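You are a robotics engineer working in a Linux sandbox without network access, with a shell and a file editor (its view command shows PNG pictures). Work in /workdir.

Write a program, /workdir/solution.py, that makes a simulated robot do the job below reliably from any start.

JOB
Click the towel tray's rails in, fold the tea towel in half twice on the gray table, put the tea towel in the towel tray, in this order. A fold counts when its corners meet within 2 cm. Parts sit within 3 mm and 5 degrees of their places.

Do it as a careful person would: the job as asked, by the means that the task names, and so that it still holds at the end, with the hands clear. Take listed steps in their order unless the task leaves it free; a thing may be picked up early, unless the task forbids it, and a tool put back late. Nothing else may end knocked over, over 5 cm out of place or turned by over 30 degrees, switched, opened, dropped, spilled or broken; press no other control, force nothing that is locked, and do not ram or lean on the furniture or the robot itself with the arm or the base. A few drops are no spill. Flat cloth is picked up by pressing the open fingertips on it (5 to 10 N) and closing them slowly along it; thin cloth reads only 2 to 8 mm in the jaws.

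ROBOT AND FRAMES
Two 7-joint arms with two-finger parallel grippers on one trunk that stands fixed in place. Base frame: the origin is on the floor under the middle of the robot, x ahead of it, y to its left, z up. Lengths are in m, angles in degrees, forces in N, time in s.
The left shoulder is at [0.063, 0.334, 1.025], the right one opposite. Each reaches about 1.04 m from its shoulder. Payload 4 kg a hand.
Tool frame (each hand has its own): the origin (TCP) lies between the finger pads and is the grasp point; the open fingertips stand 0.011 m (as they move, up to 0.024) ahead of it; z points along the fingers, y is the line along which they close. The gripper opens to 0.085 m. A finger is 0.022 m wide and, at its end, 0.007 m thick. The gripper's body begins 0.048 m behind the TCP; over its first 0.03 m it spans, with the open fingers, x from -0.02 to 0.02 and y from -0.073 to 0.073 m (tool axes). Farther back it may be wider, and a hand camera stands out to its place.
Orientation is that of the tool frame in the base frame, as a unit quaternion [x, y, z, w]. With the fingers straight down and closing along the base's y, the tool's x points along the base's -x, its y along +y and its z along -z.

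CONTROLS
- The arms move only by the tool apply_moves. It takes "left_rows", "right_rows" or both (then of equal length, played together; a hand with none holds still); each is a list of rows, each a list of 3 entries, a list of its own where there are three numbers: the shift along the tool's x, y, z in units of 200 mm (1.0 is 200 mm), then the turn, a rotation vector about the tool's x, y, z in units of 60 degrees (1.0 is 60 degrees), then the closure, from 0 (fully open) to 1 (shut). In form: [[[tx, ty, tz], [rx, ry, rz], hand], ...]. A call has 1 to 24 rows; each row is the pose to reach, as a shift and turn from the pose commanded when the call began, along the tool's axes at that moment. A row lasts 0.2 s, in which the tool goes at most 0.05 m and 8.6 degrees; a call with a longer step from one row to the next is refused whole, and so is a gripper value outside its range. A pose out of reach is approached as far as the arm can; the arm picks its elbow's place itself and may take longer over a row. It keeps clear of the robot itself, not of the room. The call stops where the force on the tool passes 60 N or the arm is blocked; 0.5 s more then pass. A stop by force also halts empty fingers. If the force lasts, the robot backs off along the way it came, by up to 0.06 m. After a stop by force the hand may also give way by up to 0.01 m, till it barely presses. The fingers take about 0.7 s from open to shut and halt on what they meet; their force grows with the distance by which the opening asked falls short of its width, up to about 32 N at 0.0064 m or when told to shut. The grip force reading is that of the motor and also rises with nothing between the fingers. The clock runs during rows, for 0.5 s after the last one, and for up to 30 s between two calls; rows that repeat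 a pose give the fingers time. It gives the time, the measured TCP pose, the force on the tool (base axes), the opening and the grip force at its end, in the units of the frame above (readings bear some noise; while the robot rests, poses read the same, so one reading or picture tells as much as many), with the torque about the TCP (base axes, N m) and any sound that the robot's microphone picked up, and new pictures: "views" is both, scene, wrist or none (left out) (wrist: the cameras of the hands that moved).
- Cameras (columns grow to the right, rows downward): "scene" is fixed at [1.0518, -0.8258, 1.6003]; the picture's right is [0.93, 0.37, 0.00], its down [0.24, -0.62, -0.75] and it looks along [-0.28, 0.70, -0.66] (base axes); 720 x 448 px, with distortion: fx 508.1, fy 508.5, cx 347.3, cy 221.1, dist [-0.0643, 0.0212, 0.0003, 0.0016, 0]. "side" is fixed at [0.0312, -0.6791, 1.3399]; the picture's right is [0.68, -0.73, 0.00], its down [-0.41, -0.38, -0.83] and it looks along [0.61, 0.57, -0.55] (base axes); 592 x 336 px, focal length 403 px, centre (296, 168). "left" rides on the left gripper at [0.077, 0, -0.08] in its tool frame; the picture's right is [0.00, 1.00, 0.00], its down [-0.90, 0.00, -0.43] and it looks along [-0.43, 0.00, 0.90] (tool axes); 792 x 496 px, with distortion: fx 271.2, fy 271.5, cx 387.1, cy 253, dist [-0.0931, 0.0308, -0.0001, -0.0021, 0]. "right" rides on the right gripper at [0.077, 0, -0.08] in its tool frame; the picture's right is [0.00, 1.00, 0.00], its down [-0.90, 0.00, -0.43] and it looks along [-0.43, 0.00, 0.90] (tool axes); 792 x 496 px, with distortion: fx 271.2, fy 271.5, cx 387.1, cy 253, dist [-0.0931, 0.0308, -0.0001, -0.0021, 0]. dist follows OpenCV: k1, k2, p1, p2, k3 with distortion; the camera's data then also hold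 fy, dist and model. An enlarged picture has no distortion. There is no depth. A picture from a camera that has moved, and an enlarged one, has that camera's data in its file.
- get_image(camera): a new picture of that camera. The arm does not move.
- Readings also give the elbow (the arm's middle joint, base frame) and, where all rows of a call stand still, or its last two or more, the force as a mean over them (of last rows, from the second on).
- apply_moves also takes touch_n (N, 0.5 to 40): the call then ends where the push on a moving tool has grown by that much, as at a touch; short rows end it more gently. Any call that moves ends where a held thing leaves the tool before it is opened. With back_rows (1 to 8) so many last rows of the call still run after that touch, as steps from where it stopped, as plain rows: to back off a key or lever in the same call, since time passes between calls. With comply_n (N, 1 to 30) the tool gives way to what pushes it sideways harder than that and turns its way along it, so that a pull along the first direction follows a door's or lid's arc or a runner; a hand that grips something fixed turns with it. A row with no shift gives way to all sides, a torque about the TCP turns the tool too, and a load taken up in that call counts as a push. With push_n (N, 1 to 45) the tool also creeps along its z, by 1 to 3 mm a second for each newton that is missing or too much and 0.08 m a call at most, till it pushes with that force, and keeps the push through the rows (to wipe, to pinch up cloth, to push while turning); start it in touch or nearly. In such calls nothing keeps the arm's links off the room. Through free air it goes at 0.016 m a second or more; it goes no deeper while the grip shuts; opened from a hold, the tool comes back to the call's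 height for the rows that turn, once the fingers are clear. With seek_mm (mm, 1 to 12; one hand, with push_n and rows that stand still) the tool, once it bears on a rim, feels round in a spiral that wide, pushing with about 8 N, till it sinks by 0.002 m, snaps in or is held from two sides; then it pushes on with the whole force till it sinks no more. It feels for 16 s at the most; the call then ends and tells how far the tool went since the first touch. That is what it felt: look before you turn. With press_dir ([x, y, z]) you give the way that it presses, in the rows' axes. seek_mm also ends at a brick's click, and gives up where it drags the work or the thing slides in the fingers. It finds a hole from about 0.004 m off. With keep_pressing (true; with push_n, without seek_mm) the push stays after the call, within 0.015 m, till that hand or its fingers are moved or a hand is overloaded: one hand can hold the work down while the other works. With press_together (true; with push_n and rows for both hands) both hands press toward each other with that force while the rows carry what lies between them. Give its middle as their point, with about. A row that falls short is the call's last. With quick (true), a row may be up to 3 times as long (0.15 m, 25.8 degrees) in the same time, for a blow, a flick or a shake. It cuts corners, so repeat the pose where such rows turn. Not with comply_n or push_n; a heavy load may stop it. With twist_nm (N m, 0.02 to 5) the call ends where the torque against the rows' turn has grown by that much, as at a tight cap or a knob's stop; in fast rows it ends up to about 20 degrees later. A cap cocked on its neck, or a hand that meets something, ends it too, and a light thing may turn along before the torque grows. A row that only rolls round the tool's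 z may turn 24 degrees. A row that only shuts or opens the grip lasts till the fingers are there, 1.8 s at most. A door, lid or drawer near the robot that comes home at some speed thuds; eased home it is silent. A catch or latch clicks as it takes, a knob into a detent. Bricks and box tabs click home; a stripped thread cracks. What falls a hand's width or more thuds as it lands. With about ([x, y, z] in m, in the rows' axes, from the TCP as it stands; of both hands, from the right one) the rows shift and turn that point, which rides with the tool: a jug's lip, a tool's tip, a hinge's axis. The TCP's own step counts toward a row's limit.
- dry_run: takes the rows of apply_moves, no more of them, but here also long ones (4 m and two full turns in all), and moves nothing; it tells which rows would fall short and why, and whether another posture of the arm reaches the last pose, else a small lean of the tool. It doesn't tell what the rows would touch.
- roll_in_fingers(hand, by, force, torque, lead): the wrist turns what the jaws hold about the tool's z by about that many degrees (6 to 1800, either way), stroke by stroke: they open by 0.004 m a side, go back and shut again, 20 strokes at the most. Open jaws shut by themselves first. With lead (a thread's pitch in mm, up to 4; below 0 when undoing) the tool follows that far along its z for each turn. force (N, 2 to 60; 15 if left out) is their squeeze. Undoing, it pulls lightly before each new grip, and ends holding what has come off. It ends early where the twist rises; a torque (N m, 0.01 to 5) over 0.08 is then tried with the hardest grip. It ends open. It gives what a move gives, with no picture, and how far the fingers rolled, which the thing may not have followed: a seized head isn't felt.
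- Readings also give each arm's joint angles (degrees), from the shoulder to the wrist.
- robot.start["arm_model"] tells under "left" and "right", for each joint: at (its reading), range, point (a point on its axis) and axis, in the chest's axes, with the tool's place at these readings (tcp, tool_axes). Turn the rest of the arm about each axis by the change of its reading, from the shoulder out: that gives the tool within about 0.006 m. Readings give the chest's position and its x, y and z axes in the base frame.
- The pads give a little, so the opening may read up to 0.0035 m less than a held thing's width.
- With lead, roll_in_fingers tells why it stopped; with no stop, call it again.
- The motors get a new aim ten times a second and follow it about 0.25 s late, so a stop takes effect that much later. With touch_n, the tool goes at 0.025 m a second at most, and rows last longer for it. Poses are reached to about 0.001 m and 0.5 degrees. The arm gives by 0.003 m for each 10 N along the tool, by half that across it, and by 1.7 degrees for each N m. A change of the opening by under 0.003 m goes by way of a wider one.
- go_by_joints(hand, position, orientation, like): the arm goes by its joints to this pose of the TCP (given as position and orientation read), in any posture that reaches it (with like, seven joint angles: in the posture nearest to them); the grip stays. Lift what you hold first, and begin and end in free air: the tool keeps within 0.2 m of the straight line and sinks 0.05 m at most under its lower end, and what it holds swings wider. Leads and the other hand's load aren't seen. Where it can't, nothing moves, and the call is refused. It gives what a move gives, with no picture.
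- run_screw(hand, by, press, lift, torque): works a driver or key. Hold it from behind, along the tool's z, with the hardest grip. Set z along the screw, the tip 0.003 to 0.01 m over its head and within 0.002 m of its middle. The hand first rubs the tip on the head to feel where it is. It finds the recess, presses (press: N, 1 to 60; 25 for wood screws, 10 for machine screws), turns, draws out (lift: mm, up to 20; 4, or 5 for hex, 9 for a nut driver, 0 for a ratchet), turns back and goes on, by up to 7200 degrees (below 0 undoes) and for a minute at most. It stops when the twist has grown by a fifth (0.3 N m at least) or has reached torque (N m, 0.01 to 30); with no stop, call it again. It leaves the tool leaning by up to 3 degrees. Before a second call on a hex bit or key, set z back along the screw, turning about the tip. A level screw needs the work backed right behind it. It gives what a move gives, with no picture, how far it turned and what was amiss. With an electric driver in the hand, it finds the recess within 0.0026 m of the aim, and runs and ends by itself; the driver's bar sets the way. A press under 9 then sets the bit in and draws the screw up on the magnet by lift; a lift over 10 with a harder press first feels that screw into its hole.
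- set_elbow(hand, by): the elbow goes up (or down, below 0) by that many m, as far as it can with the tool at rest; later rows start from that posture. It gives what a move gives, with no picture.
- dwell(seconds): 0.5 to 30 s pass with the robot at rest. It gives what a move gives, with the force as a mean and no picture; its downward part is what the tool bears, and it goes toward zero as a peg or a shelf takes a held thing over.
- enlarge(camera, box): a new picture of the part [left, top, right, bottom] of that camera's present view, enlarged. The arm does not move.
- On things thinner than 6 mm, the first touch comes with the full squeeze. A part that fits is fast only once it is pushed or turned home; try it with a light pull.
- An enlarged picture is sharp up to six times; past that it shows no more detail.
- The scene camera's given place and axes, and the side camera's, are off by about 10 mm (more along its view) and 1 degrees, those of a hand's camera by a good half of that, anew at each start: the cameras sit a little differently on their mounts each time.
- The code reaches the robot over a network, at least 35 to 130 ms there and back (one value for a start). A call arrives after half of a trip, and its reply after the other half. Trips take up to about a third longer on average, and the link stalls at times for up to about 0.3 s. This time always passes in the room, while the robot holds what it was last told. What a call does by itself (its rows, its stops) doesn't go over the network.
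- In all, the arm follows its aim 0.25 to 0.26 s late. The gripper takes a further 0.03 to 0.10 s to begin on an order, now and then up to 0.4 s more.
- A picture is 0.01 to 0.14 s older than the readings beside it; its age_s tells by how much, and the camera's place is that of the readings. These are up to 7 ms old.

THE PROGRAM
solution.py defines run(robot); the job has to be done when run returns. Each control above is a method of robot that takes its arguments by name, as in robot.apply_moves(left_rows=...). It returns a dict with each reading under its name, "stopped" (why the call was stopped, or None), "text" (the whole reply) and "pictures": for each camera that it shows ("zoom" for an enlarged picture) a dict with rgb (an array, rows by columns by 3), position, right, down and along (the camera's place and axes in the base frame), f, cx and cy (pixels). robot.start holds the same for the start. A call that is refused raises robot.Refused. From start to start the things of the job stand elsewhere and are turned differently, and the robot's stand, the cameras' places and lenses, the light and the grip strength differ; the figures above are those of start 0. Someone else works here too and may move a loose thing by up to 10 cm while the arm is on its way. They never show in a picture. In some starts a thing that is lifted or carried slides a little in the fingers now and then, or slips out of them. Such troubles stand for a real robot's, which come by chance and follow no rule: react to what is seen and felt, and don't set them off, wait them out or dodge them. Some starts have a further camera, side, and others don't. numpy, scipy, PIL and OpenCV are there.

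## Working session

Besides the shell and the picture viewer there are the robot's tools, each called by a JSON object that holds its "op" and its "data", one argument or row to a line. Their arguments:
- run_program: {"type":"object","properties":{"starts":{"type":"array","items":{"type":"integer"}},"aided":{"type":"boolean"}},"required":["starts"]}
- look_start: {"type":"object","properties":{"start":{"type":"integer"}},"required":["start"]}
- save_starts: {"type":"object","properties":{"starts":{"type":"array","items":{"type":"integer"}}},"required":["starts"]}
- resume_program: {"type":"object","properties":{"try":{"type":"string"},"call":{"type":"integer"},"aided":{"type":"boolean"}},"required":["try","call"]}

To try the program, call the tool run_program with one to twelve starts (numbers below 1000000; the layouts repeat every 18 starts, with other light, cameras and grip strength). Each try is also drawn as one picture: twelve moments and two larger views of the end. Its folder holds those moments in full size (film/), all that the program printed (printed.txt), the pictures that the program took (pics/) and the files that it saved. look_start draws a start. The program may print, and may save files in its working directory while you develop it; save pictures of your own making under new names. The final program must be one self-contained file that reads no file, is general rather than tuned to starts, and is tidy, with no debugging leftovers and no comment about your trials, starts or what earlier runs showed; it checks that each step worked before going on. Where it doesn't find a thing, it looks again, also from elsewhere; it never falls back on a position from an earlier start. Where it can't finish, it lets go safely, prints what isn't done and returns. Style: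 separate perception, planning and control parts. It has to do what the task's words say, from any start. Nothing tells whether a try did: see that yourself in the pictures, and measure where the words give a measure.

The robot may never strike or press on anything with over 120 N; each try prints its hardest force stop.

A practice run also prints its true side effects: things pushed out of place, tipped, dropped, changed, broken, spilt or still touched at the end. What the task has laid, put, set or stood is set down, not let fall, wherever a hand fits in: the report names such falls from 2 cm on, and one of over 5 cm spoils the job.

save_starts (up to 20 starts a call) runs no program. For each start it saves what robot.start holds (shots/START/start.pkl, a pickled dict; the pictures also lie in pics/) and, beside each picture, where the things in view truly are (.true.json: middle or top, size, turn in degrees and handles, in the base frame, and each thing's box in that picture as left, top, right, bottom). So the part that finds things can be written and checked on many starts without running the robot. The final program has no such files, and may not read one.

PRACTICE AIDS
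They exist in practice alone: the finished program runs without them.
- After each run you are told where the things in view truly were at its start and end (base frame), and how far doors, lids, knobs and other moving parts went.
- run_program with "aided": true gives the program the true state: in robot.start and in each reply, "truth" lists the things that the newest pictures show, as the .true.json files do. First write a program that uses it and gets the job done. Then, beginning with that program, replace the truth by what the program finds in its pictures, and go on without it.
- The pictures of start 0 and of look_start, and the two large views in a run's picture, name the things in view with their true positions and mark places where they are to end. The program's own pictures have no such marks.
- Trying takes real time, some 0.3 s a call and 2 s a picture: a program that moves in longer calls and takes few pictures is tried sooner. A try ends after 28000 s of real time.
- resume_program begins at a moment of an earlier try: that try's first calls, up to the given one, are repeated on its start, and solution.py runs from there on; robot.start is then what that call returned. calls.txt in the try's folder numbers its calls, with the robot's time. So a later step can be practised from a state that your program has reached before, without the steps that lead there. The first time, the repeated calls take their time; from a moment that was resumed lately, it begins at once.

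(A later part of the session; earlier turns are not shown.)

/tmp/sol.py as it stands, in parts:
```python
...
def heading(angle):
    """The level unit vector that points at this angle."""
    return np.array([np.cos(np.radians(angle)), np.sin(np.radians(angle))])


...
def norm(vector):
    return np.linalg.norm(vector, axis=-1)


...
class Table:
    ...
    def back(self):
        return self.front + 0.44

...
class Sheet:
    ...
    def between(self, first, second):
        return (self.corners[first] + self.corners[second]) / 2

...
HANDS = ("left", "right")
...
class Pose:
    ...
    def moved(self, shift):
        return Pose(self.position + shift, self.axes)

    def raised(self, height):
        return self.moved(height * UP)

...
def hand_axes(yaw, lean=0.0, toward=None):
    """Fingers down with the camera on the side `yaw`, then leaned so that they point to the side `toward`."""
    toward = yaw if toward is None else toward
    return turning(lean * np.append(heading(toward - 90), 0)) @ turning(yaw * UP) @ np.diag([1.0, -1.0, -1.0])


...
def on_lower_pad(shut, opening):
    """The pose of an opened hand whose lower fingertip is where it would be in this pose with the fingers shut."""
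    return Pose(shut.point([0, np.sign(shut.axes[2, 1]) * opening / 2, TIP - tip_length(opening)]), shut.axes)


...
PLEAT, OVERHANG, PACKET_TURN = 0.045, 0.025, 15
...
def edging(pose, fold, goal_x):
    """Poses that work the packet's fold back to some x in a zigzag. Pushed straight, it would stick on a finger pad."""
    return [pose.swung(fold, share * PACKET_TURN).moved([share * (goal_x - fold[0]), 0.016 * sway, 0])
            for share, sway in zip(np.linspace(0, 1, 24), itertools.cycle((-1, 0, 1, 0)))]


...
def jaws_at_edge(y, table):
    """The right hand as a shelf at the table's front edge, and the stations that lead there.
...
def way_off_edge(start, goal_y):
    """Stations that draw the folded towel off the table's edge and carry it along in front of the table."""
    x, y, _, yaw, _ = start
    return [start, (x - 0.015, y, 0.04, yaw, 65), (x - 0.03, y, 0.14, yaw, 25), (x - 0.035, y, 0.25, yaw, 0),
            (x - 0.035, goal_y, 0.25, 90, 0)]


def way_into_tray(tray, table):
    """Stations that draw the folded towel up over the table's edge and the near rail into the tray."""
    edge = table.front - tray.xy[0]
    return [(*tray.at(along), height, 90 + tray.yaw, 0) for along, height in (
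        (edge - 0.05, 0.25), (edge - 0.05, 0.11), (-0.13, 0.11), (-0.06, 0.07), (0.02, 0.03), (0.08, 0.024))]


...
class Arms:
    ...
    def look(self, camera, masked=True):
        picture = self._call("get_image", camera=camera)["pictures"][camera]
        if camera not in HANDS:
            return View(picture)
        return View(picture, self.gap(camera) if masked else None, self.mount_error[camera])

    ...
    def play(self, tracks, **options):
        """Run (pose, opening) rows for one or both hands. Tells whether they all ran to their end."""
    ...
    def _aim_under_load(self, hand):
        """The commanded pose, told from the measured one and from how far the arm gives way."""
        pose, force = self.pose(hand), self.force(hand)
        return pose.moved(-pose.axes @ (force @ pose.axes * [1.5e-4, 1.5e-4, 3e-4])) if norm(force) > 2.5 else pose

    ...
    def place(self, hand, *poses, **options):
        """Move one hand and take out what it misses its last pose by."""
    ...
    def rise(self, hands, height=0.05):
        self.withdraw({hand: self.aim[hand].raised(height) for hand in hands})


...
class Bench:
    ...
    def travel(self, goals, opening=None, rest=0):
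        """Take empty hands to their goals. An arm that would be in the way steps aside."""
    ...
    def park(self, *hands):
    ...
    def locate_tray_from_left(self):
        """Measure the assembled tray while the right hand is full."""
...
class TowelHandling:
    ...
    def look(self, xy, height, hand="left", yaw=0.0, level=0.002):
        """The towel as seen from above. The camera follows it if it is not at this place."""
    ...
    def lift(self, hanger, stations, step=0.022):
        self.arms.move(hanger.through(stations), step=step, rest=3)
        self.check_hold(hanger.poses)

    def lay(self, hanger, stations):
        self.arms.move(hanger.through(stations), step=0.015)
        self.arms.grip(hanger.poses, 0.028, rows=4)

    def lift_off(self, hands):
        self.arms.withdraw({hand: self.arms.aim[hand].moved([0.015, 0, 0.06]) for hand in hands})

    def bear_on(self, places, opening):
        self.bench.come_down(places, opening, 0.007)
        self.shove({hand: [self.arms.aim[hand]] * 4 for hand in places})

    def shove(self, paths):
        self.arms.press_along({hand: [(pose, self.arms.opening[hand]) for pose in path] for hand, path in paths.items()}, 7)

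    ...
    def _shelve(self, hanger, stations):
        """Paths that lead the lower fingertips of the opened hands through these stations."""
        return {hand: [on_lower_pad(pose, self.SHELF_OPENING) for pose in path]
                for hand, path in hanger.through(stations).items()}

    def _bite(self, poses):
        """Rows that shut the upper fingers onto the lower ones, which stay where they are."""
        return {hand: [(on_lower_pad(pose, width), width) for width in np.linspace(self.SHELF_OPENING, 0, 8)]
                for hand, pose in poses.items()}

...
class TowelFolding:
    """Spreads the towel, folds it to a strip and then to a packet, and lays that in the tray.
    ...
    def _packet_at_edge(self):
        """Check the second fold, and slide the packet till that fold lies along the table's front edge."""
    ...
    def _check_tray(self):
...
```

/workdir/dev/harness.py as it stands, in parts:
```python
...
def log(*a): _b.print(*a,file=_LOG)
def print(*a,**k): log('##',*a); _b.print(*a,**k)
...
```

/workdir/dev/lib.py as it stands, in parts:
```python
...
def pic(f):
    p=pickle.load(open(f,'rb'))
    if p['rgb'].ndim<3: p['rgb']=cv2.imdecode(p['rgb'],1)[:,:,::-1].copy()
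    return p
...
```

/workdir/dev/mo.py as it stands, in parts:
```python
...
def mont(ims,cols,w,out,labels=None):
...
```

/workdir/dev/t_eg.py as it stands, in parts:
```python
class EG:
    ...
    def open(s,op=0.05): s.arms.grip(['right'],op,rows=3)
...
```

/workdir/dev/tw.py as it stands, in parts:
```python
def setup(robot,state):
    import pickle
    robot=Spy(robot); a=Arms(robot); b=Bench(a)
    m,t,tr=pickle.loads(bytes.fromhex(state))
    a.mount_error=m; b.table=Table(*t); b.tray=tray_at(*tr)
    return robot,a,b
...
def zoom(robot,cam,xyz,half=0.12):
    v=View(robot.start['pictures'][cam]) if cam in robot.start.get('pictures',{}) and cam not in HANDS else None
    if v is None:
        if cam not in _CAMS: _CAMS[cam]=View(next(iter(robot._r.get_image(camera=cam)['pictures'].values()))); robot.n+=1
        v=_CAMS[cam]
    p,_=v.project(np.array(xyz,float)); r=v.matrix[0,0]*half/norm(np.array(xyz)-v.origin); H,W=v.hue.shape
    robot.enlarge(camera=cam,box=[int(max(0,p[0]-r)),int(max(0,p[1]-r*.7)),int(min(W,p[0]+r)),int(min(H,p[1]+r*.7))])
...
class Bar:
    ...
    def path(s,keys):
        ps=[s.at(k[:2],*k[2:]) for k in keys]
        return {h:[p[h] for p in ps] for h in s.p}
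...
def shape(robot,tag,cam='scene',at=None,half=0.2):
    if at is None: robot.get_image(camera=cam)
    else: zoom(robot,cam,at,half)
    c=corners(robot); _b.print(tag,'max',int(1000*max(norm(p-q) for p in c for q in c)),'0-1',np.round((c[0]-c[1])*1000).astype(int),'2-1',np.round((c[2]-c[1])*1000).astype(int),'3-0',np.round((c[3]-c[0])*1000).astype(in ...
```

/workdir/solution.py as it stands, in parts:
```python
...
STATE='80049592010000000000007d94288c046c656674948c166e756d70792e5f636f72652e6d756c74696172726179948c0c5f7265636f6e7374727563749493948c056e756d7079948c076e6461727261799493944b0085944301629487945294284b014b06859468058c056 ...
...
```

View /workdir/v/m.png

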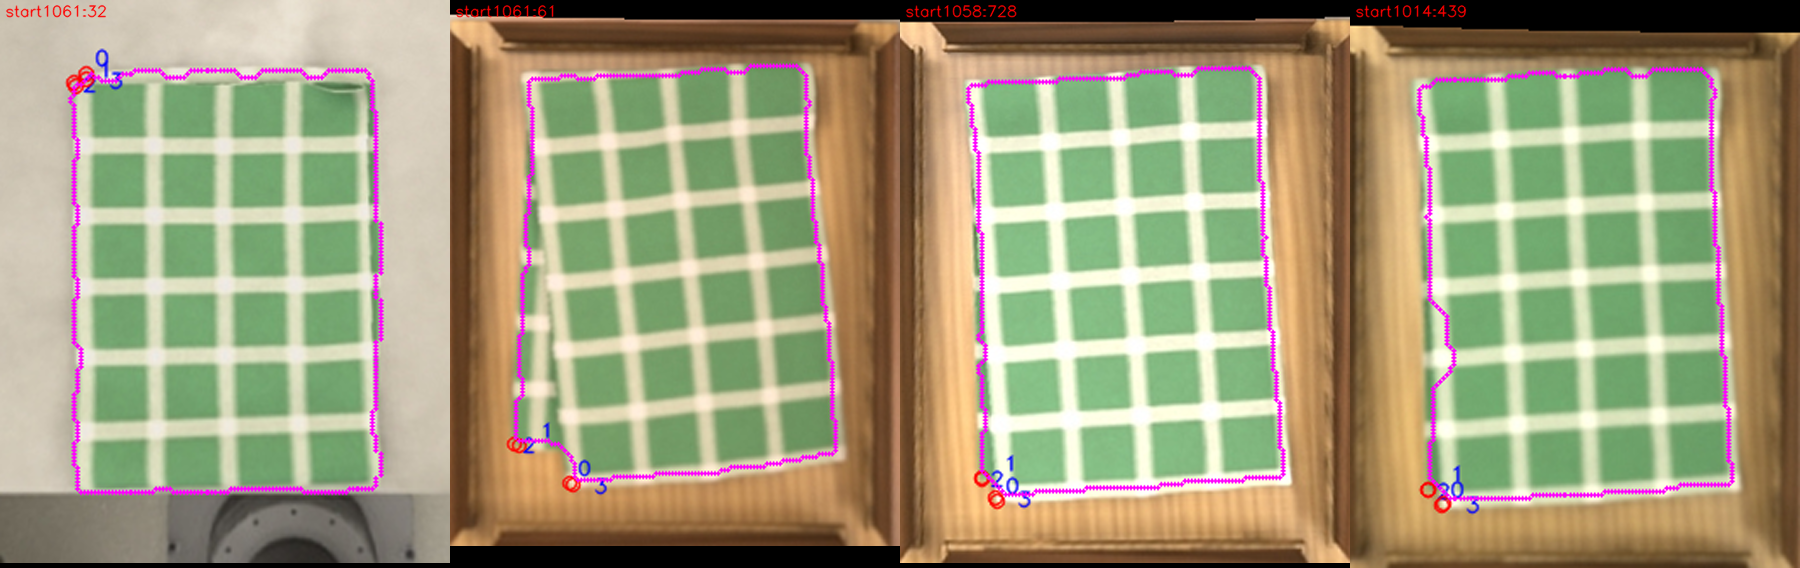

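```bash
cd /workdir; cat > dev/drift.py <<'E'
import sys,re; sys.path.insert(0,'/workdir/dev')
from lib import *
ims=[];names=[]
for r in sys.argv[1:]:
    L=open(f'runs/{r}/log.txt').read().split('\n')
    js=[i for i,l in enumerate(L) if re.match(r'JAWS 0',l)]
    if not js: continue
    j=js[-1]; k=int(L[j-1].split()[0])
    T=[(i,np.array(eval(re.search(r'towel (\[\[.*?\]\])',l).group(1)))*1000,l) for i,l in enumerate(L) if 'towel [[' in l]
    at=[t for t in T if t[0]<j]; after=[t for t in T if t[0]>j]
    if len(after)<2: continue
    d=lambda c:(c[0]+c[3]-c[1]-c[2])/2
    a=d(at[-2][1]); b=d(after[0][1]); c=d(after[-1][1])
    g=lambda c:max(norm(p-q) for p in c for q in c)
    bite=[l for l in L[j-6:j] if re.match(r'\d+ t=\S+  R ',l)][-1]
    print(f"{r:15} table({a[0]:3.0f},{a[1]:3.0f}) hang({-b[2]:3.0f},{b[1]:3.0f}) tray({-c[0]:3.0f},{c[1]:3.0f}) drift({-c[0]-a[0]:3.0f},{c[1]-a[1]:3.0f}) gap {g(after[-1][1]):2.0f} top {at[-1][2].split('top')[1]} {L[j]} {re.search(r'F.*?]',bite).group(0)} far {at[-1][1].mean(0)[:2].round()}")
    ims.append(pic(glob.glob(f'runs/{r}/p{k:03d}_*.pkl')[0])['rgb'][100:340,300:480,::-1].copy()); names.append(f'{r[9:]} {c[1]-a[1]:.0f}')
mo.mont(ims,8,220,'/workdir/v/m.png',names)
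E
python3 dev/drift.py $(cd runs; ls -d 09[345]_* 10[12]_*)
```

```text
094_start8      table(-13,  2) hang( -4, -8) tray( -0, -5) drift( 13, -8) gap 10 top  0.752  JAWS 0.0049 F[-0.4,-0.5,3.2] far [651. 217.]
095_start11     table( -8,  2) hang( -1,-12) tray( -0, -4) drift(  8, -6) gap  9 top  0.756  JAWS 0.0043 F[-0.4,-0.2,3.3] far [646. 220.]
095_start18     table( -9,  0) hang( -2,-12) tray( -0, -6) drift(  8, -6) gap 12 top  0.751  JAWS 0.0041 F[-1.1,0.5,2.8] far [646. 220.]
095_start19     table(-12,  2) hang( -2, -9) tray( -1, -8) drift( 10,-10) gap 11 top  0.756  JAWS 0.0046 F[-0.5,-0.6,4.5] far [645. 220.]
095_start20     table( -6, -2) hang( -0,-10) tray( -0, -5) drift(  6, -2) gap  9 top  0.753  JAWS 0.0042 F[-1.1,-0.6,3.2] far [649. 224.]
095_start24     table(-10,  2) hang( -4,-13) tray( -2,  0) drift(  8, -1) gap  7 top  0.75  JAWS 0.004 F[-0.2,-0.4,2.9] far [650. 220.]
095_start27     table( -5,  4) hang(  4,-14) tray(  6, -6) drift( 12, -9) gap 11 top  0.758  JAWS 0.0041 F[-0.5,-0.3,4.1] far [647. 220.]
095_start29     table(  4,  2) hang(  6,-10) tray(  9, -3) drift(  6, -5) gap 11 top  0.755  JAWS 0.004 F[-0.4,-1.3,3.9] far [645. 220.]
095_start31     table( -2, -2) hang(  6,-14) tray( 10,-10) drift( 12, -8) gap 16 top  0.758  JAWS 0.0039 F[-1.1,-1.1,5.2] far [646. 220.]
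095_start9      table(-10,  4) hang( -2, -7) tray( -0, -3) drift( 10, -6) gap 10 top  0.75  JAWS 0.0038 F[-1.3,-0.9,5.2] far [648. 221.]
101_start1012   table( -4, -2) hang(  2,-14) tray(  4, -8) drift(  8, -6) gap 12 top  0.756  JAWS 0.0049 F[0.3,0.4,1.5] far [649. 220.]
101_start1014   table(  0, -1) hang(  4,-20) tray(  8, -9) drift(  8, -8) gap 13 top  0.754  JAWS 0.0044 F[-0.7,0.2,4.0] far [649. 222.]
101_start1036   table( -4, -1) hang(  4,-14) tray(  6, -8) drift( 10, -8) gap 14 top  0.754  JAWS 0.0035 F[-0.9,-1.2,5.3] far [649. 222.]
101_start1051   table( -4, -0) hang(  4,-13) tray(  3, -7) drift(  6, -6) gap 11 top  0.751  JAWS 0.0041 F[-1.4,0.0,2.0] far [649. 224.]
101_start1058   table(  0,  0) hang(  6,-10) tray( 10, -9) drift( 10,-10) gap 15 top  0.763  JAWS 0.004 F[-1.0,0.3,3.8] far [651. 221.]
101_start1062   table( -7,  2) hang( -0, -8) tray(  0, -4) drift(  8, -6) gap 10 top  0.754  JAWS 0.0045 F[-0.4,-0.3,3.4] far [649. 219.]
101_start1074   table( -4, -0) hang(  2, -8) tray(  4, -7) drift(  7, -6) gap 11 top  0.754  JAWS 0.0038 F[-1.2,-1.8,5.4] far [649. 220.]
101_start15     table( -1,  0) hang(  3, -8) tray(  4, -1) drift(  6, -2) gap  8 top  0.755  JAWS 0.0045 F[-0.4,-0.3,4.0] far [651. 217.]
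101_start23     table( -6,  3) hang(  2, -8) tray(  2, -5) drift(  8, -8) gap 10 top  0.753  JAWS 0.0044 F[-0.7,0.0,4.7] far [648. 221.]
101_start39     table(  0,  4) hang(  4, -3) tray(  7, -0) drift(  6, -4) gap  9 top  0.76  JAWS 0.0035 F[0.2,-0.9,6.0] far [652. 222.]
102_start1061   table(  6, -4) hang( 23,-34) tray( 24,-32) drift( 18,-29) gap 42 top  0.768  JAWS 0.0041 F[1.4,-1.0,5.5] far [646. 221.]
```

View /workdir/v/m.png

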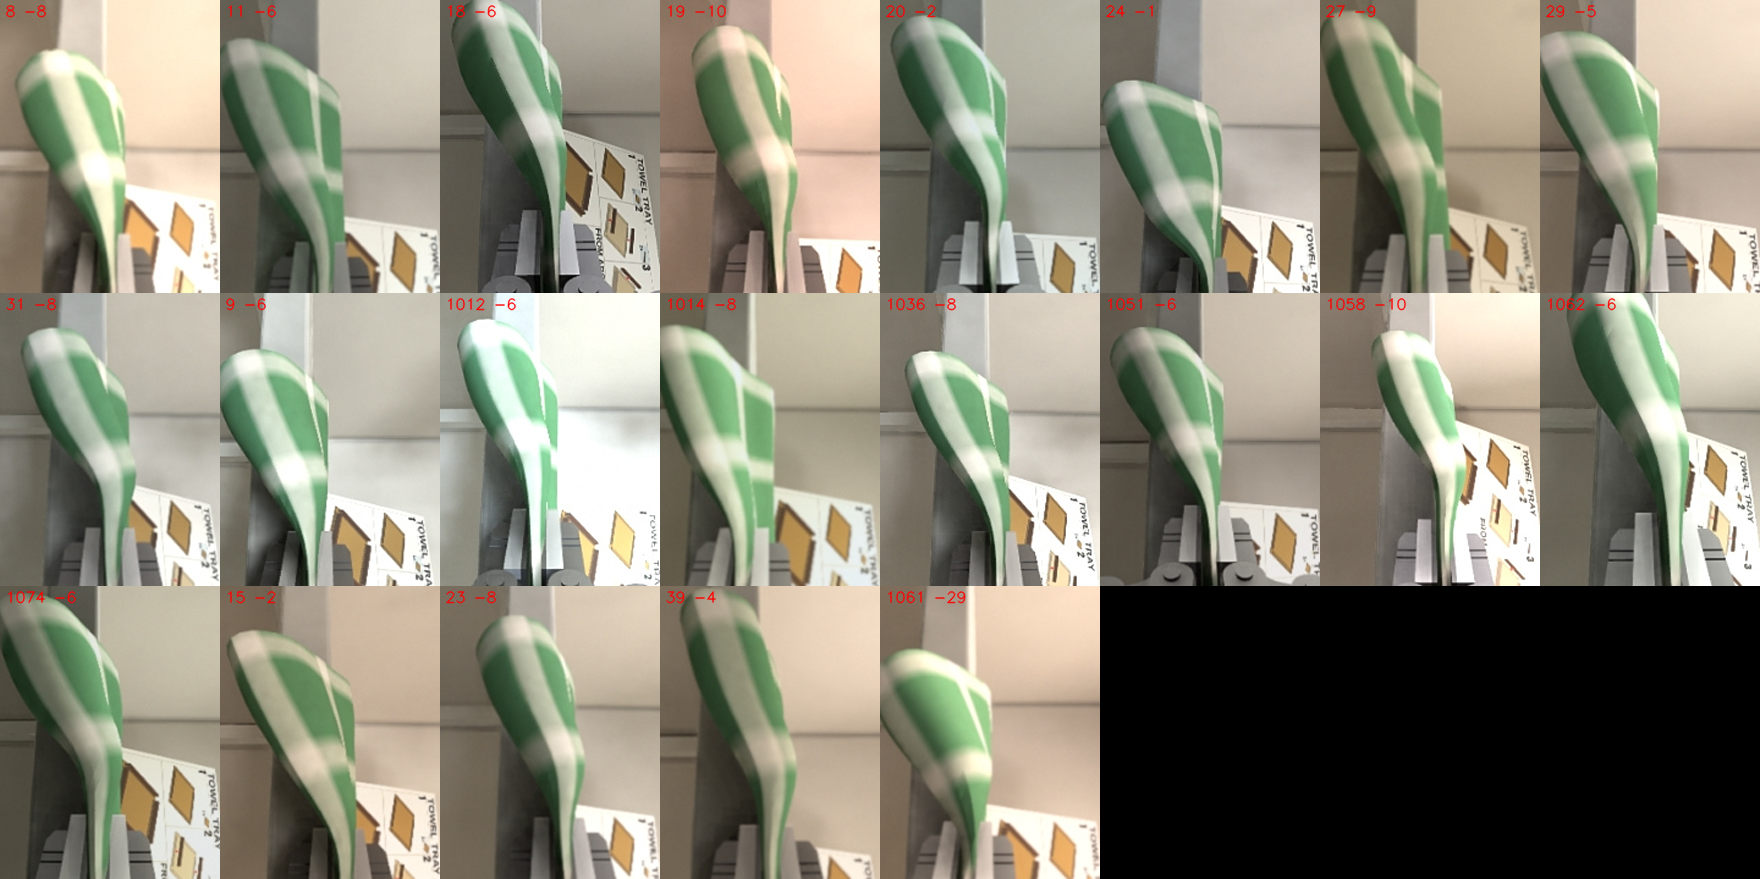

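```bash
cd /workdir; wc -l runs/102_start1061/calls.txt; sed -n '1,3p;368,378p' runs/102_start1061/calls.txt | cut -c1-80; ls runs/102_start1061/film | head -30 | tr '\n' ' '; ls runs/101_start1061/pics | grep -c side; sed -n '/^def hand_axes/,/^def /p' src/*.py
```

```text
392 runs/102_start1061/calls.txt
1 9.2 s go_by_joints
2 16.2 s go_by_joints
3 18.1 s apply_moves
368 777.5 s apply_moves
369 778.5 s apply_moves
370 782.1 s apply_moves
371 783.7 s apply_moves
372 785.1 s apply_moves
373 790.5 s apply_moves
374 792.8 s apply_moves
375 794.0 s apply_moves
376 796.8 s apply_moves
377 796.9 s get_image
378 803.4 s apply_moves
00_0s.png 01_46s.png 02_77s.png 03_112s.png 04_145s.png 05_211s.png 06_263s.png 07_366s.png 08_451s.png 09_630s.png 10_740s.png 11_838s.png 2
def hand_axes(yaw, lean=0.0, toward=None):
    """Fingers down with the camera on the side `yaw`, then leaned so that they point to the side `toward`."""
    toward = yaw if toward is None else toward
    return turning(lean * np.append(heading(toward - 90), 0)) @ turning(yaw * UP) @ np.diag([1.0, -1.0, -1.0])


def within_reach(hand, pose, spare=0.0):
```

```bash
cd /workdir; cat > dev/r_edge.py <<'E'
def run(robot):
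    robot,arms,bench=setup(robot,STATE); bench.filled_seats={0,1,2,3}; t=TowelFolding(bench); h=t.hands
    sheet=t._packet_at_edge()
    fold = sheet.between(0, 1)
    hanger, stations = jaws_at_edge(fold[1], bench.table)
    bench.park(*HANDS)
    bench.travel(hanger.at(*stations[0]), opening=h.SHELF_OPENING)
    arms.place("right", *h._shelve(hanger, stations)["right"])
    h.bear_on({"left": (fold + [0.13, 0], hand_axes(-PACKET_TURN / 2))}, 0.08)
    def pics():
        arms.look('right'); arms.look('left'); zoom(robot,'side',[0.5,0.08,0.75],0.13)
    pics()
    path=edging(arms.aim["left"], fold, stations[-1][0] - 0.046)
    for part in (path[:8],path[8:16],path[16:]):
        dz=arms.aim['left'].position[2]-part[0].position[2]
        h.shove({"left": [p.raised(dz) for p in part]}); pics()
    arms.play(h._bite(hanger.at(*stations[-1]))); pics()
    arms.rise(["left"]); bench.park("left")
    h.lift(hanger, way_off_edge(stations[-1], bench.tray.xy[1])[:-1])
    shape(robot,'hang','side',[0.46,0.08,0.88],0.2)
E
./mkt 101_start1061 < dev/r_edge.py
```

```text
(no output)
```

{"op": "resume_program", "data": {
  "try": "102_start1061",
  "call": 365,
  "aided": true
}}

```text
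start 1061: the program ran to its end; ended at 814 s after 35 calls; force stops 0; side effects: tea towel is still touched; picture: runs/103_start1061/film.png
truly, at the start (base frame, m): long rail middle [0.663, 0.469, 0.757], turned 77.0 degrees; long rail middle [0.706, 0.255, 0.757], turned -80.0 degrees; short rail middle [0.625, 0.347, 0.757], turned 12.0 degrees; short rail middle [0.724, -0.122, 0.757], turned -156.0 degrees; tea towel middle [0.777, 0.104, 0.758], its own corners [[0.686, 0.204, 0.741], [0.706, 0.049, 0.741], [0.901, 0.025, 0.742], [0.873, 0.233, 0.742]], 23% lying open; gray table top [0.845, 0.025, 0.74], turned -90.0 degrees; towel tray top [0.71, -0.35, 0.749], turned -90.0 degrees; towel tray middle [0.71, -0.35, 0.747], turned -90.0 degrees; door lever middle [0.339, 0.622, 1.021], turned to -0.0 degrees (shut 0.0, open 40.0)
truly, at the end (base frame, m): long rail middle [0.709, -0.226, 0.766], turned 90.0 degrees; long rail middle [0.708, -0.476, 0.766], turned -90.0 degrees; short rail middle [0.859, -0.352, 0.766], turned -90.0 degrees; short rail middle [0.559, -0.35, 0.766], turned -90.0 degrees; tea towel middle [0.443, 0.088, 0.91], its own corners [[0.413, 0.143, 0.786], [0.411, 0.158, 0.803], [0.412, 0.163, 0.802], [0.411, 0.14, 0.79]], 5% lying open; gray table top [0.845, 0.025, 0.74], turned -90.0 degrees; towel tray top [0.709, -0.351, 0.749], turned -90.0 degrees; door lever middle [0.339, 0.622, 1.021], turned to -0.0 degrees (shut 0.0, open 40.0)
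truly, parts that move: door lever turns from 0 (shut) to 40 (open) degrees: -0 at the start, -0 to -0 on the way, -0 at the end
hang max 26 0-1 [  3 -15 -17] 2-1 [ 1  5 -1] 3-0 [-4 -4  4] gaps [0.0806, 0.0042]
```

```bash
cd /workdir; cat > all <<'E'
#!/bin/bash
# all cols width RUN [skip] : all raw pictures of a run
cd /workdir; ./raw $1 $2 $3:$(ls runs/$3 | grep '^p[0-9]' | cut -c2-4 | tail -n +${4:-1} | tr '\n' ',' | sed 's/,$//')
E
chmod +x all; ./all 3 560 103_start1061 2
```

```text
(no output)
```

View /workdir/v/m.png

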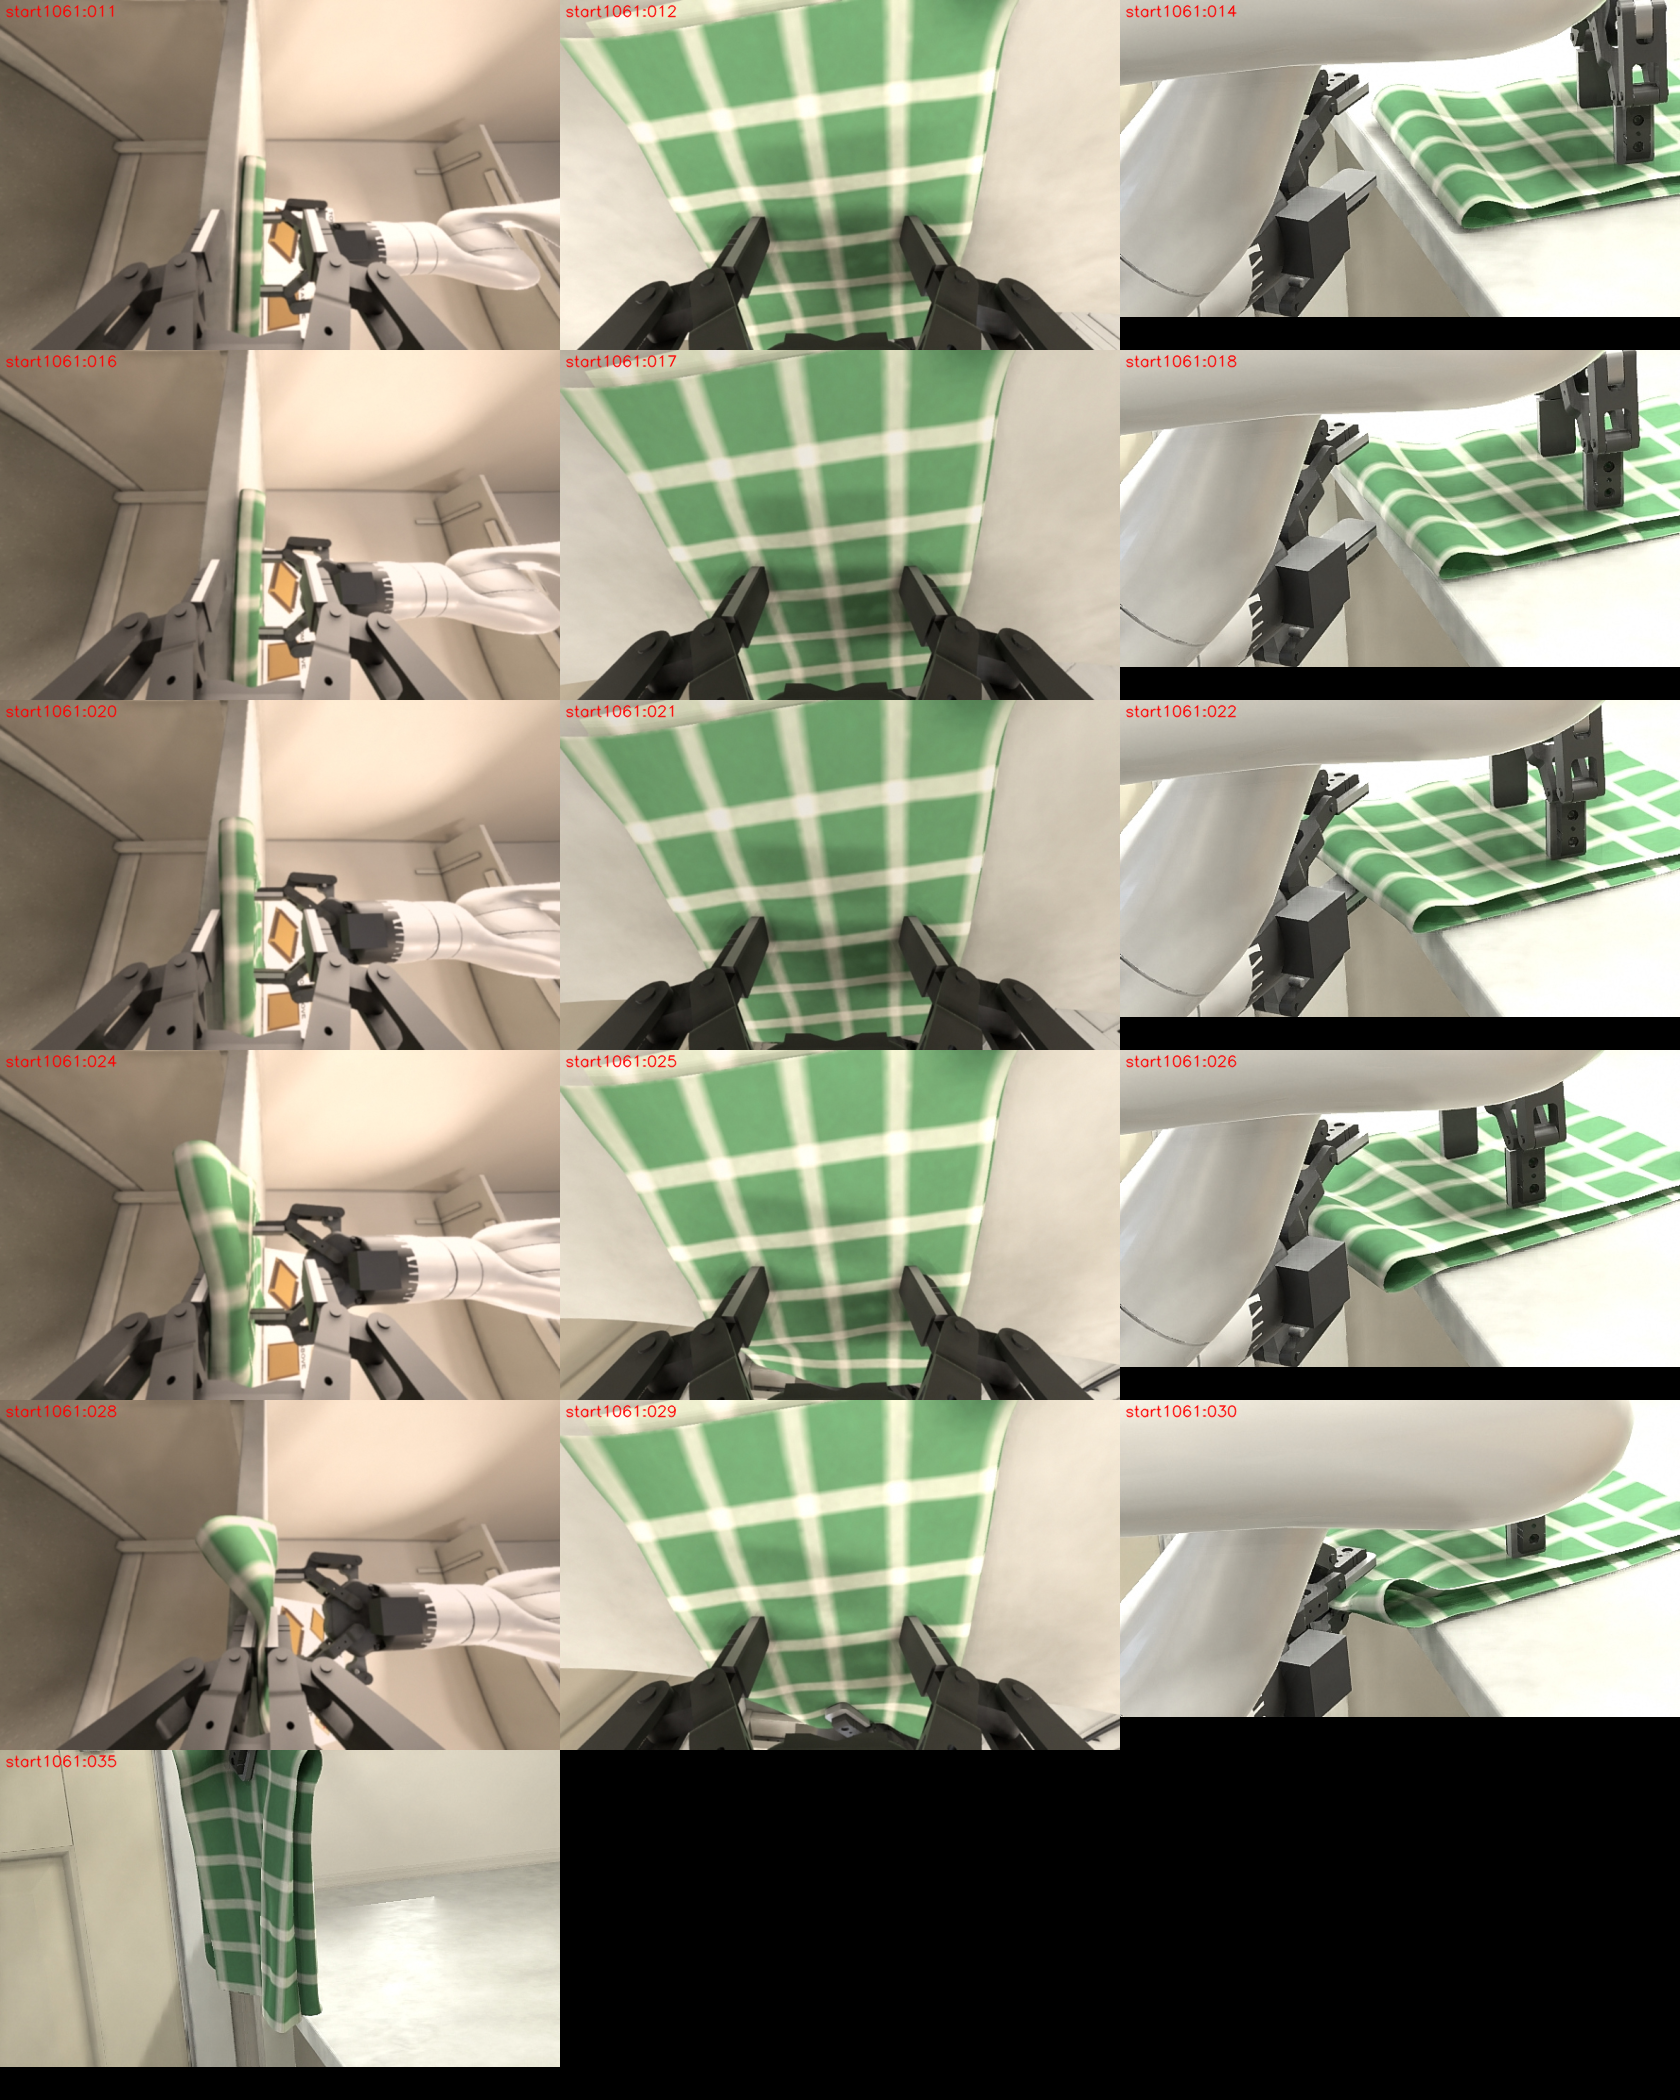

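```bash
cd /workdir; grep "^sheet 2" runs/102_start1061/log.txt | sed -n 2p; cat > dev/r_bite.py <<'E'
def run(robot):
    robot,arms,bench=setup(robot,STATE); bench.filled_seats={0,1,2,3}; t=TowelFolding(bench); h=t.hands
    hanger, stations = jaws_at_edge(0.08, bench.table)
    dy=arms.pose('right').position[1]-h._shelve(hanger,stations)['right'][-1].position[1]
    hanger, stations = jaws_at_edge(0.08+dy, bench.table)
    arms.aim['left']=arms._aim_under_load('left')
    def pics():
        arms.look('right'); zoom(robot,'side',[0.5,0.06,0.75],0.11); zoom(robot,'scene',[0.5,0.08,0.75],0.13)
    pics()
    pose=hanger.at(*stations[-1])['right']; back=-BACK*np.append(heading(PACKET_TURN),0)
    arms.play({'right':[(on_lower_pad(pose,w),w) for w in np.linspace(0.05,SLIT,7)]}); pics()
    arms.play({'right':[(on_lower_pad(pose.moved(s*back),SLIT),SLIT) for s in (0.33,0.66,1,1)]+[(on_lower_pad(pose.moved(back),0.004),0)]*2}); pics()
    arms.rise(["left"]); bench.park("left")
    st=list(stations[-1]); st[0]+=back[0]; st[1]+=back[1]
    h.lift(hanger, way_off_edge(st, bench.tray.xy[1]))
    shape(robot,'hang','scene',[0.46,-0.35,0.88],0.2)
E
(echo "BACK=0.012; SLIT=0.008"; cat dev/r_bite.py) | ./mkt 101_start1061
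```

```text
sheet 2 [[0.497, 0.166], [0.496, -0.01], [0.738, -0.007], [0.735, 0.166]] [0.177 0.174 0.241 0.238 0.297 0.297] rag 0.005
```

{"op": "resume_program", "data": {
  "try": "102_start1061",
  "call": 373,
  "aided": true
}}

```text
start 1061: the program ran to its end; ended at 811 s after 18 calls; force stops 0; side effects: tea towel is still touched; picture: runs/104_start1061/film.png
truly, at the start (base frame, m): long rail middle [0.663, 0.469, 0.757], turned 77.0 degrees; long rail middle [0.706, 0.255, 0.757], turned -80.0 degrees; short rail middle [0.625, 0.347, 0.757], turned 12.0 degrees; short rail middle [0.724, -0.122, 0.757], turned -156.0 degrees; tea towel middle [0.777, 0.104, 0.758], its own corners [[0.686, 0.204, 0.741], [0.706, 0.049, 0.741], [0.901, 0.025, 0.742], [0.873, 0.233, 0.742]], 23% lying open; gray table top [0.845, 0.025, 0.74], turned -90.0 degrees; towel tray top [0.71, -0.35, 0.749], turned -90.0 degrees; towel tray middle [0.71, -0.35, 0.747], turned -90.0 degrees; door lever middle [0.339, 0.622, 1.021], turned to -0.0 degrees (shut 0.0, open 40.0)
truly, at the end (base frame, m): long rail middle [0.709, -0.226, 0.766], turned 90.0 degrees; long rail middle [0.708, -0.476, 0.766], turned -90.0 degrees; short rail middle [0.859, -0.352, 0.766], turned -90.0 degrees; short rail middle [0.559, -0.35, 0.766], turned -90.0 degrees; tea towel middle [0.436, -0.343, 0.897], its own corners [[0.437, -0.271, 0.778], [0.457, -0.273, 0.787], [0.464, -0.268, 0.786], [0.43, -0.274, 0.782]], 5% lying open; gray table top [0.845, 0.025, 0.74], turned -90.0 degrees; towel tray top [0.709, -0.351, 0.749], turned -90.0 degrees; door lever middle [0.339, 0.622, 1.021], turned to -0.0 degrees (shut 0.0, open 40.0); towel tray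 middle [0.709, -0.351, 0.747], turned -90.0 degrees
truly, parts that move: door lever turns from 0 (shut) to 40 (open) degrees: -0 at the start, -0 to -0 on the way, -0 at the end
hang max 34 0-1 [-20   2  -9] 2-1 [ 7  5 -1] 3-0 [-7 -3  4] gaps [0.0806, 0.0037]
```

```bash
cd /workdir; ./all 3 600 104_start1061; grep towel runs/104_start1061/log.txt | cut -c1-200
```

```text
1 get_image right towel [[0.654, 0.221, 0.742], [0.644, 0.223, 0.748], [0.646, 0.224, 0.75], [0.651, 0.221, 0.741]] open 0.26 top 0.757 
7 get_image right towel [[0.654, 0.221, 0.742], [0.644, 0.223, 0.748], [0.646, 0.223, 0.75], [0.651, 0.221, 0.741]] open 0.26 top 0.757 
11 get_image right towel [[0.653, 0.219, 0.742], [0.644, 0.221, 0.748], [0.645, 0.222, 0.75], [0.65, 0.219, 0.741]] open 0.26 top 0.769 
18 enlarge scene towel [[0.437, -0.271, 0.778], [0.457, -0.273, 0.787], [0.464, -0.268, 0.786], [0.43, -0.274, 0.782]] open 0.05 top 1.022 
```

View /workdir/v/m.png

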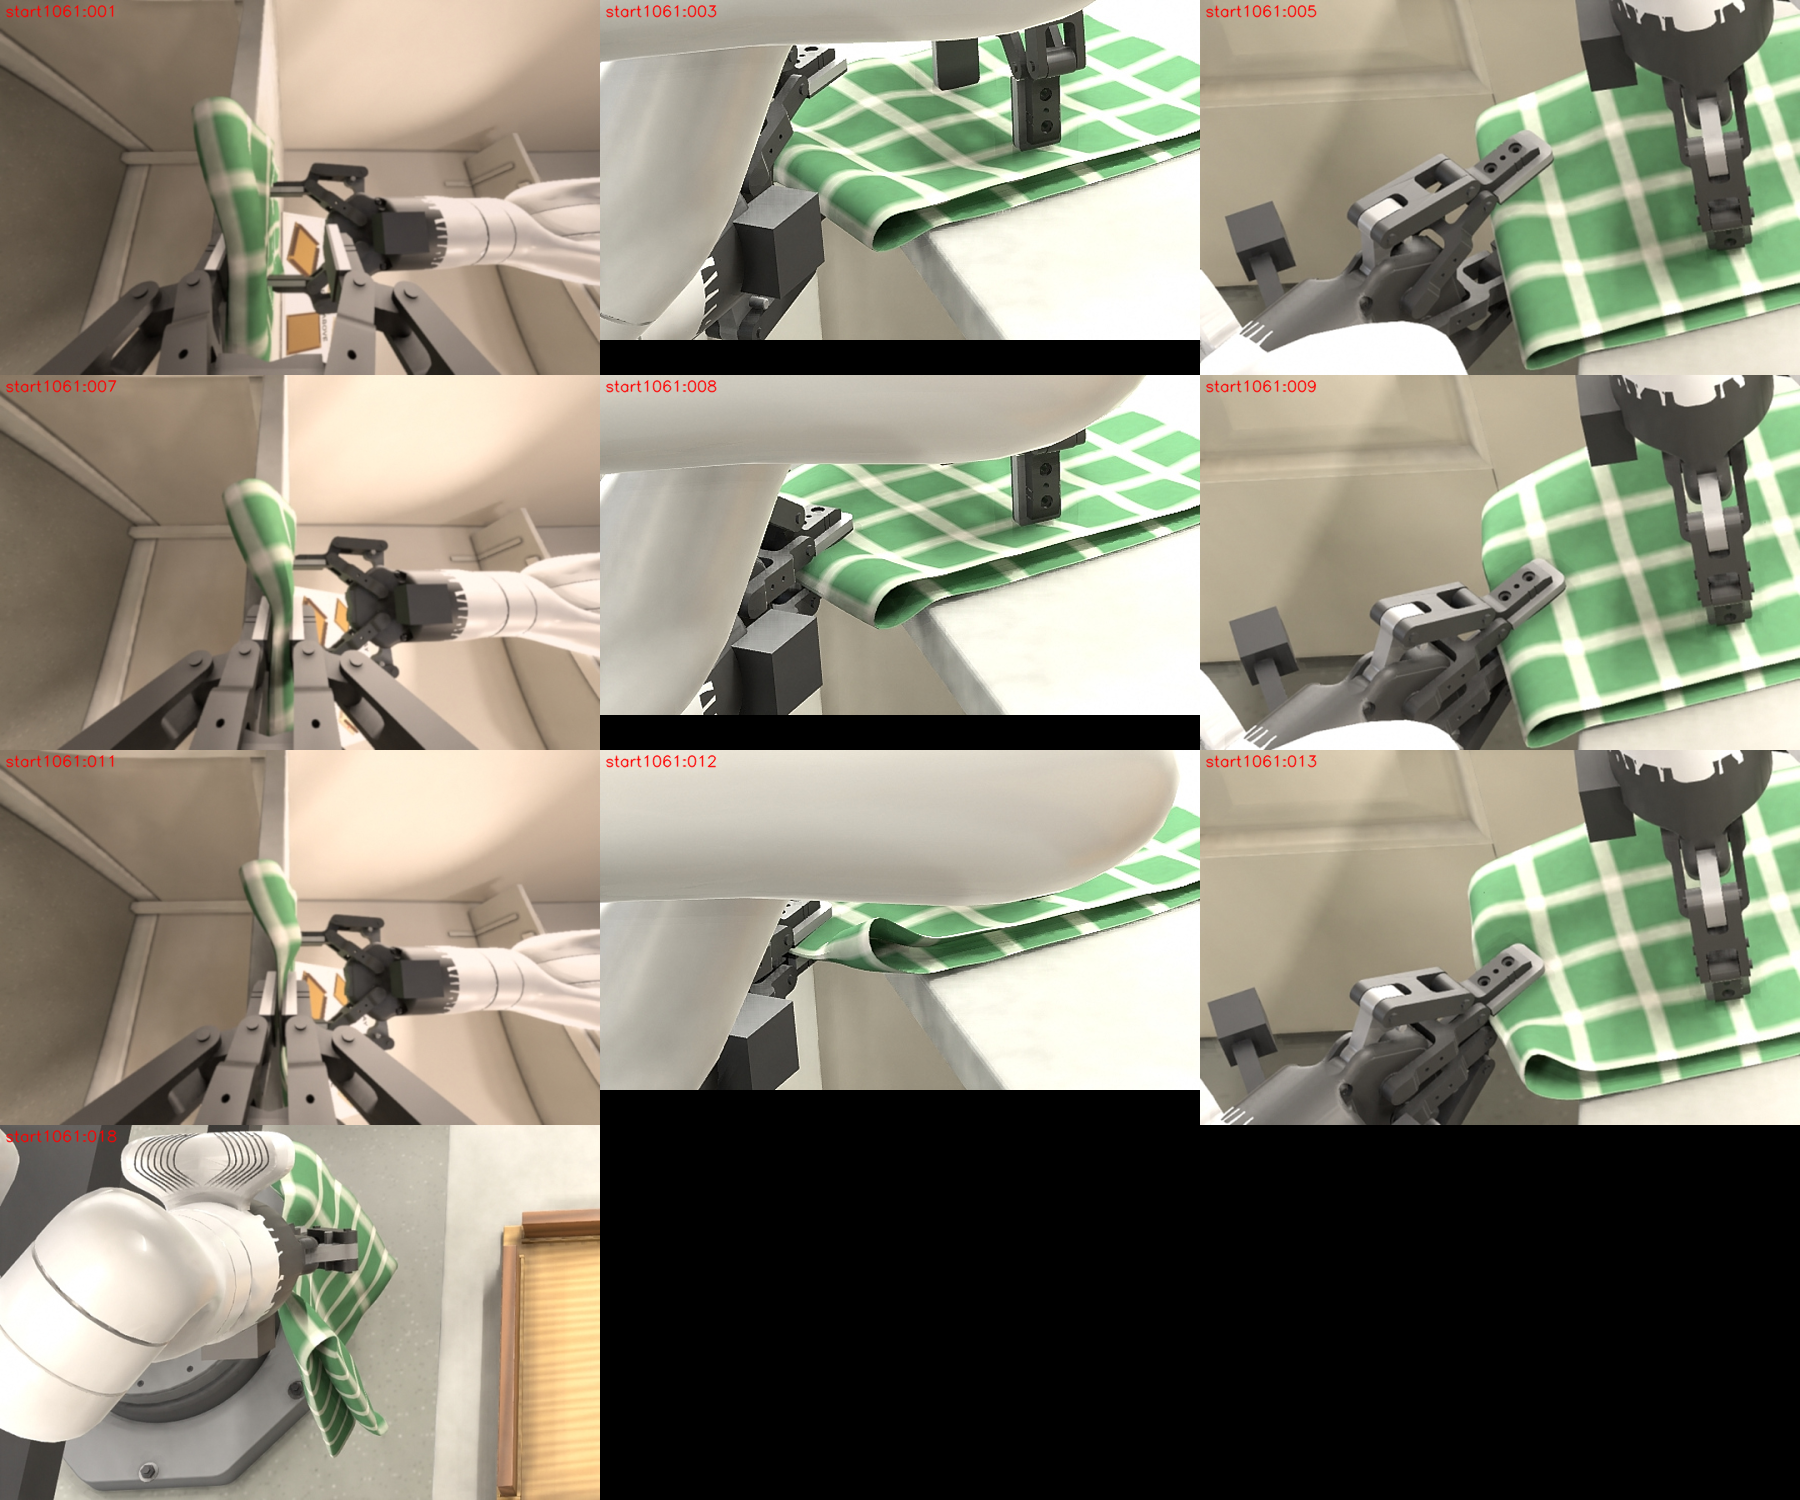

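```bash
cd /workdir; cat > dev/r_bite.py <<'E'
def run(robot):
    robot,arms,bench=setup(robot,STATE); bench.filled_seats={0,1,2,3}; t=TowelFolding(bench); h=t.hands
    hanger, stations = jaws_at_edge(0.08, bench.table)
    dy=arms.pose('right').position[1]-h._shelve(hanger,stations)['right'][-1].position[1]
    hanger, stations = jaws_at_edge(0.08+dy, bench.table)
    arms.aim['left']=arms._aim_under_load('left')
    def pics():
        arms.look('right'); zoom(robot,'scene',[0.5,0.08,0.75],0.13)
    shape(robot,'table','scene',[0.5,0.08,0.75],0.13)
    pose=hanger.at(*stations[-1])['right']; back=-BACK*np.append(heading(PACKET_TURN),0)+[0,0,DZ]
    arms.play({'right':[(on_lower_pad(pose,w),w) for w in np.linspace(0.05,SLIT,7)]+[(on_lower_pad(pose.moved(s*back),SLIT),SLIT) for s in (0,0.33,0.66,1,1)]+[(on_lower_pad(pose.moved(back),0.004),0)]*2}); pics()
    arms.rise(["left"]); bench.park("left")
    st=list(stations[-1]); st[0]+=back[0]; st[1]+=back[1]
    lifting=way_off_edge(st, bench.tray.xy[1])
    h.lift(hanger, lifting)
    shape(robot,'hang','scene',[0.46,-0.35,0.88],0.2)
    bench.locate_tray_from_left()
    h.lay(hanger, lifting[-1:] + way_into_tray(bench.tray, bench.table)); h.lift_off(['right'])
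    try: t._check_tray()
    except Trouble as e: print(e)
    shape(robot,'tray','right')
E
(echo "BACK=0.008; SLIT=0.008; DZ=0"; cat dev/r_bite.py) | ./mkt 101_start1061
```

```text
(no output)
```

{"op": "resume_program", "data": {
  "try": "102_start1061",
  "call": 373,
  "aided": true
}}

```text
start 1061: the program ran to its end; ended at 840 s after 24 calls; force stops 0; side effects: none; picture: runs/105_start1061/film.png
truly, at the start (base frame, m): long rail middle [0.663, 0.469, 0.757], turned 77.0 degrees; long rail middle [0.706, 0.255, 0.757], turned -80.0 degrees; short rail middle [0.625, 0.347, 0.757], turned 12.0 degrees; short rail middle [0.724, -0.122, 0.757], turned -156.0 degrees; tea towel middle [0.777, 0.104, 0.758], its own corners [[0.686, 0.204, 0.741], [0.706, 0.049, 0.741], [0.901, 0.025, 0.742], [0.873, 0.233, 0.742]], 23% lying open; gray table top [0.845, 0.025, 0.74], turned -90.0 degrees; towel tray top [0.71, -0.35, 0.749], turned -90.0 degrees; towel tray middle [0.71, -0.35, 0.747], turned -90.0 degrees; door lever middle [0.339, 0.622, 1.021], turned to -0.0 degrees (shut 0.0, open 40.0)
truly, at the end (base frame, m): long rail middle [0.709, -0.226, 0.766], turned 90.0 degrees; long rail middle [0.708, -0.476, 0.766], turned -90.0 degrees; short rail middle [0.859, -0.352, 0.766], turned -90.0 degrees; short rail middle [0.559, -0.35, 0.766], turned -90.0 degrees; tea towel middle [0.718, -0.346, 0.753], its own corners [[0.595, -0.276, 0.752], [0.608, -0.268, 0.752], [0.607, -0.266, 0.75], [0.595, -0.277, 0.753]], 27% lying open; gray table top [0.845, 0.025, 0.74], turned -90.0 degrees; towel tray top [0.709, -0.351, 0.749], turned -90.0 degrees; towel tray middle [0.709, -0.351, 0.747], turned -90.0 degrees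; door lever middle [0.339, 0.622, 1.021], turned to -0.0 degrees (shut 0.0, open 40.0)
truly, parts that move: door lever turns from 0 (shut) to 40 (open) degrees: -0 at the start, -0 to -0 on the way, -0 at the end
table max 11 0-1 [10 -2 -6] 2-1 [2 1 2] 3-0 [-3  0 -1] gaps [0.0806, 0.0502]
hang max 38 0-1 [-13  -9  -9] 2-1 [12  7  0] 3-0 [-6 -5  1] gaps [0.0802, 0.0033]
its outline is uneven, so its corners may not meet
tray max 16 0-1 [-13  -8   0] 2-1 [-1  2 -2] 3-0 [ 0 -1  1] gaps [0.0852, 0.0847]
```

```bash
cd /workdir; (echo "BACK=0.0; SLIT=0.008; DZ=0"; cat dev/r_bite.py) | ./mkt 101_start1061
```

```text
(no output)
```

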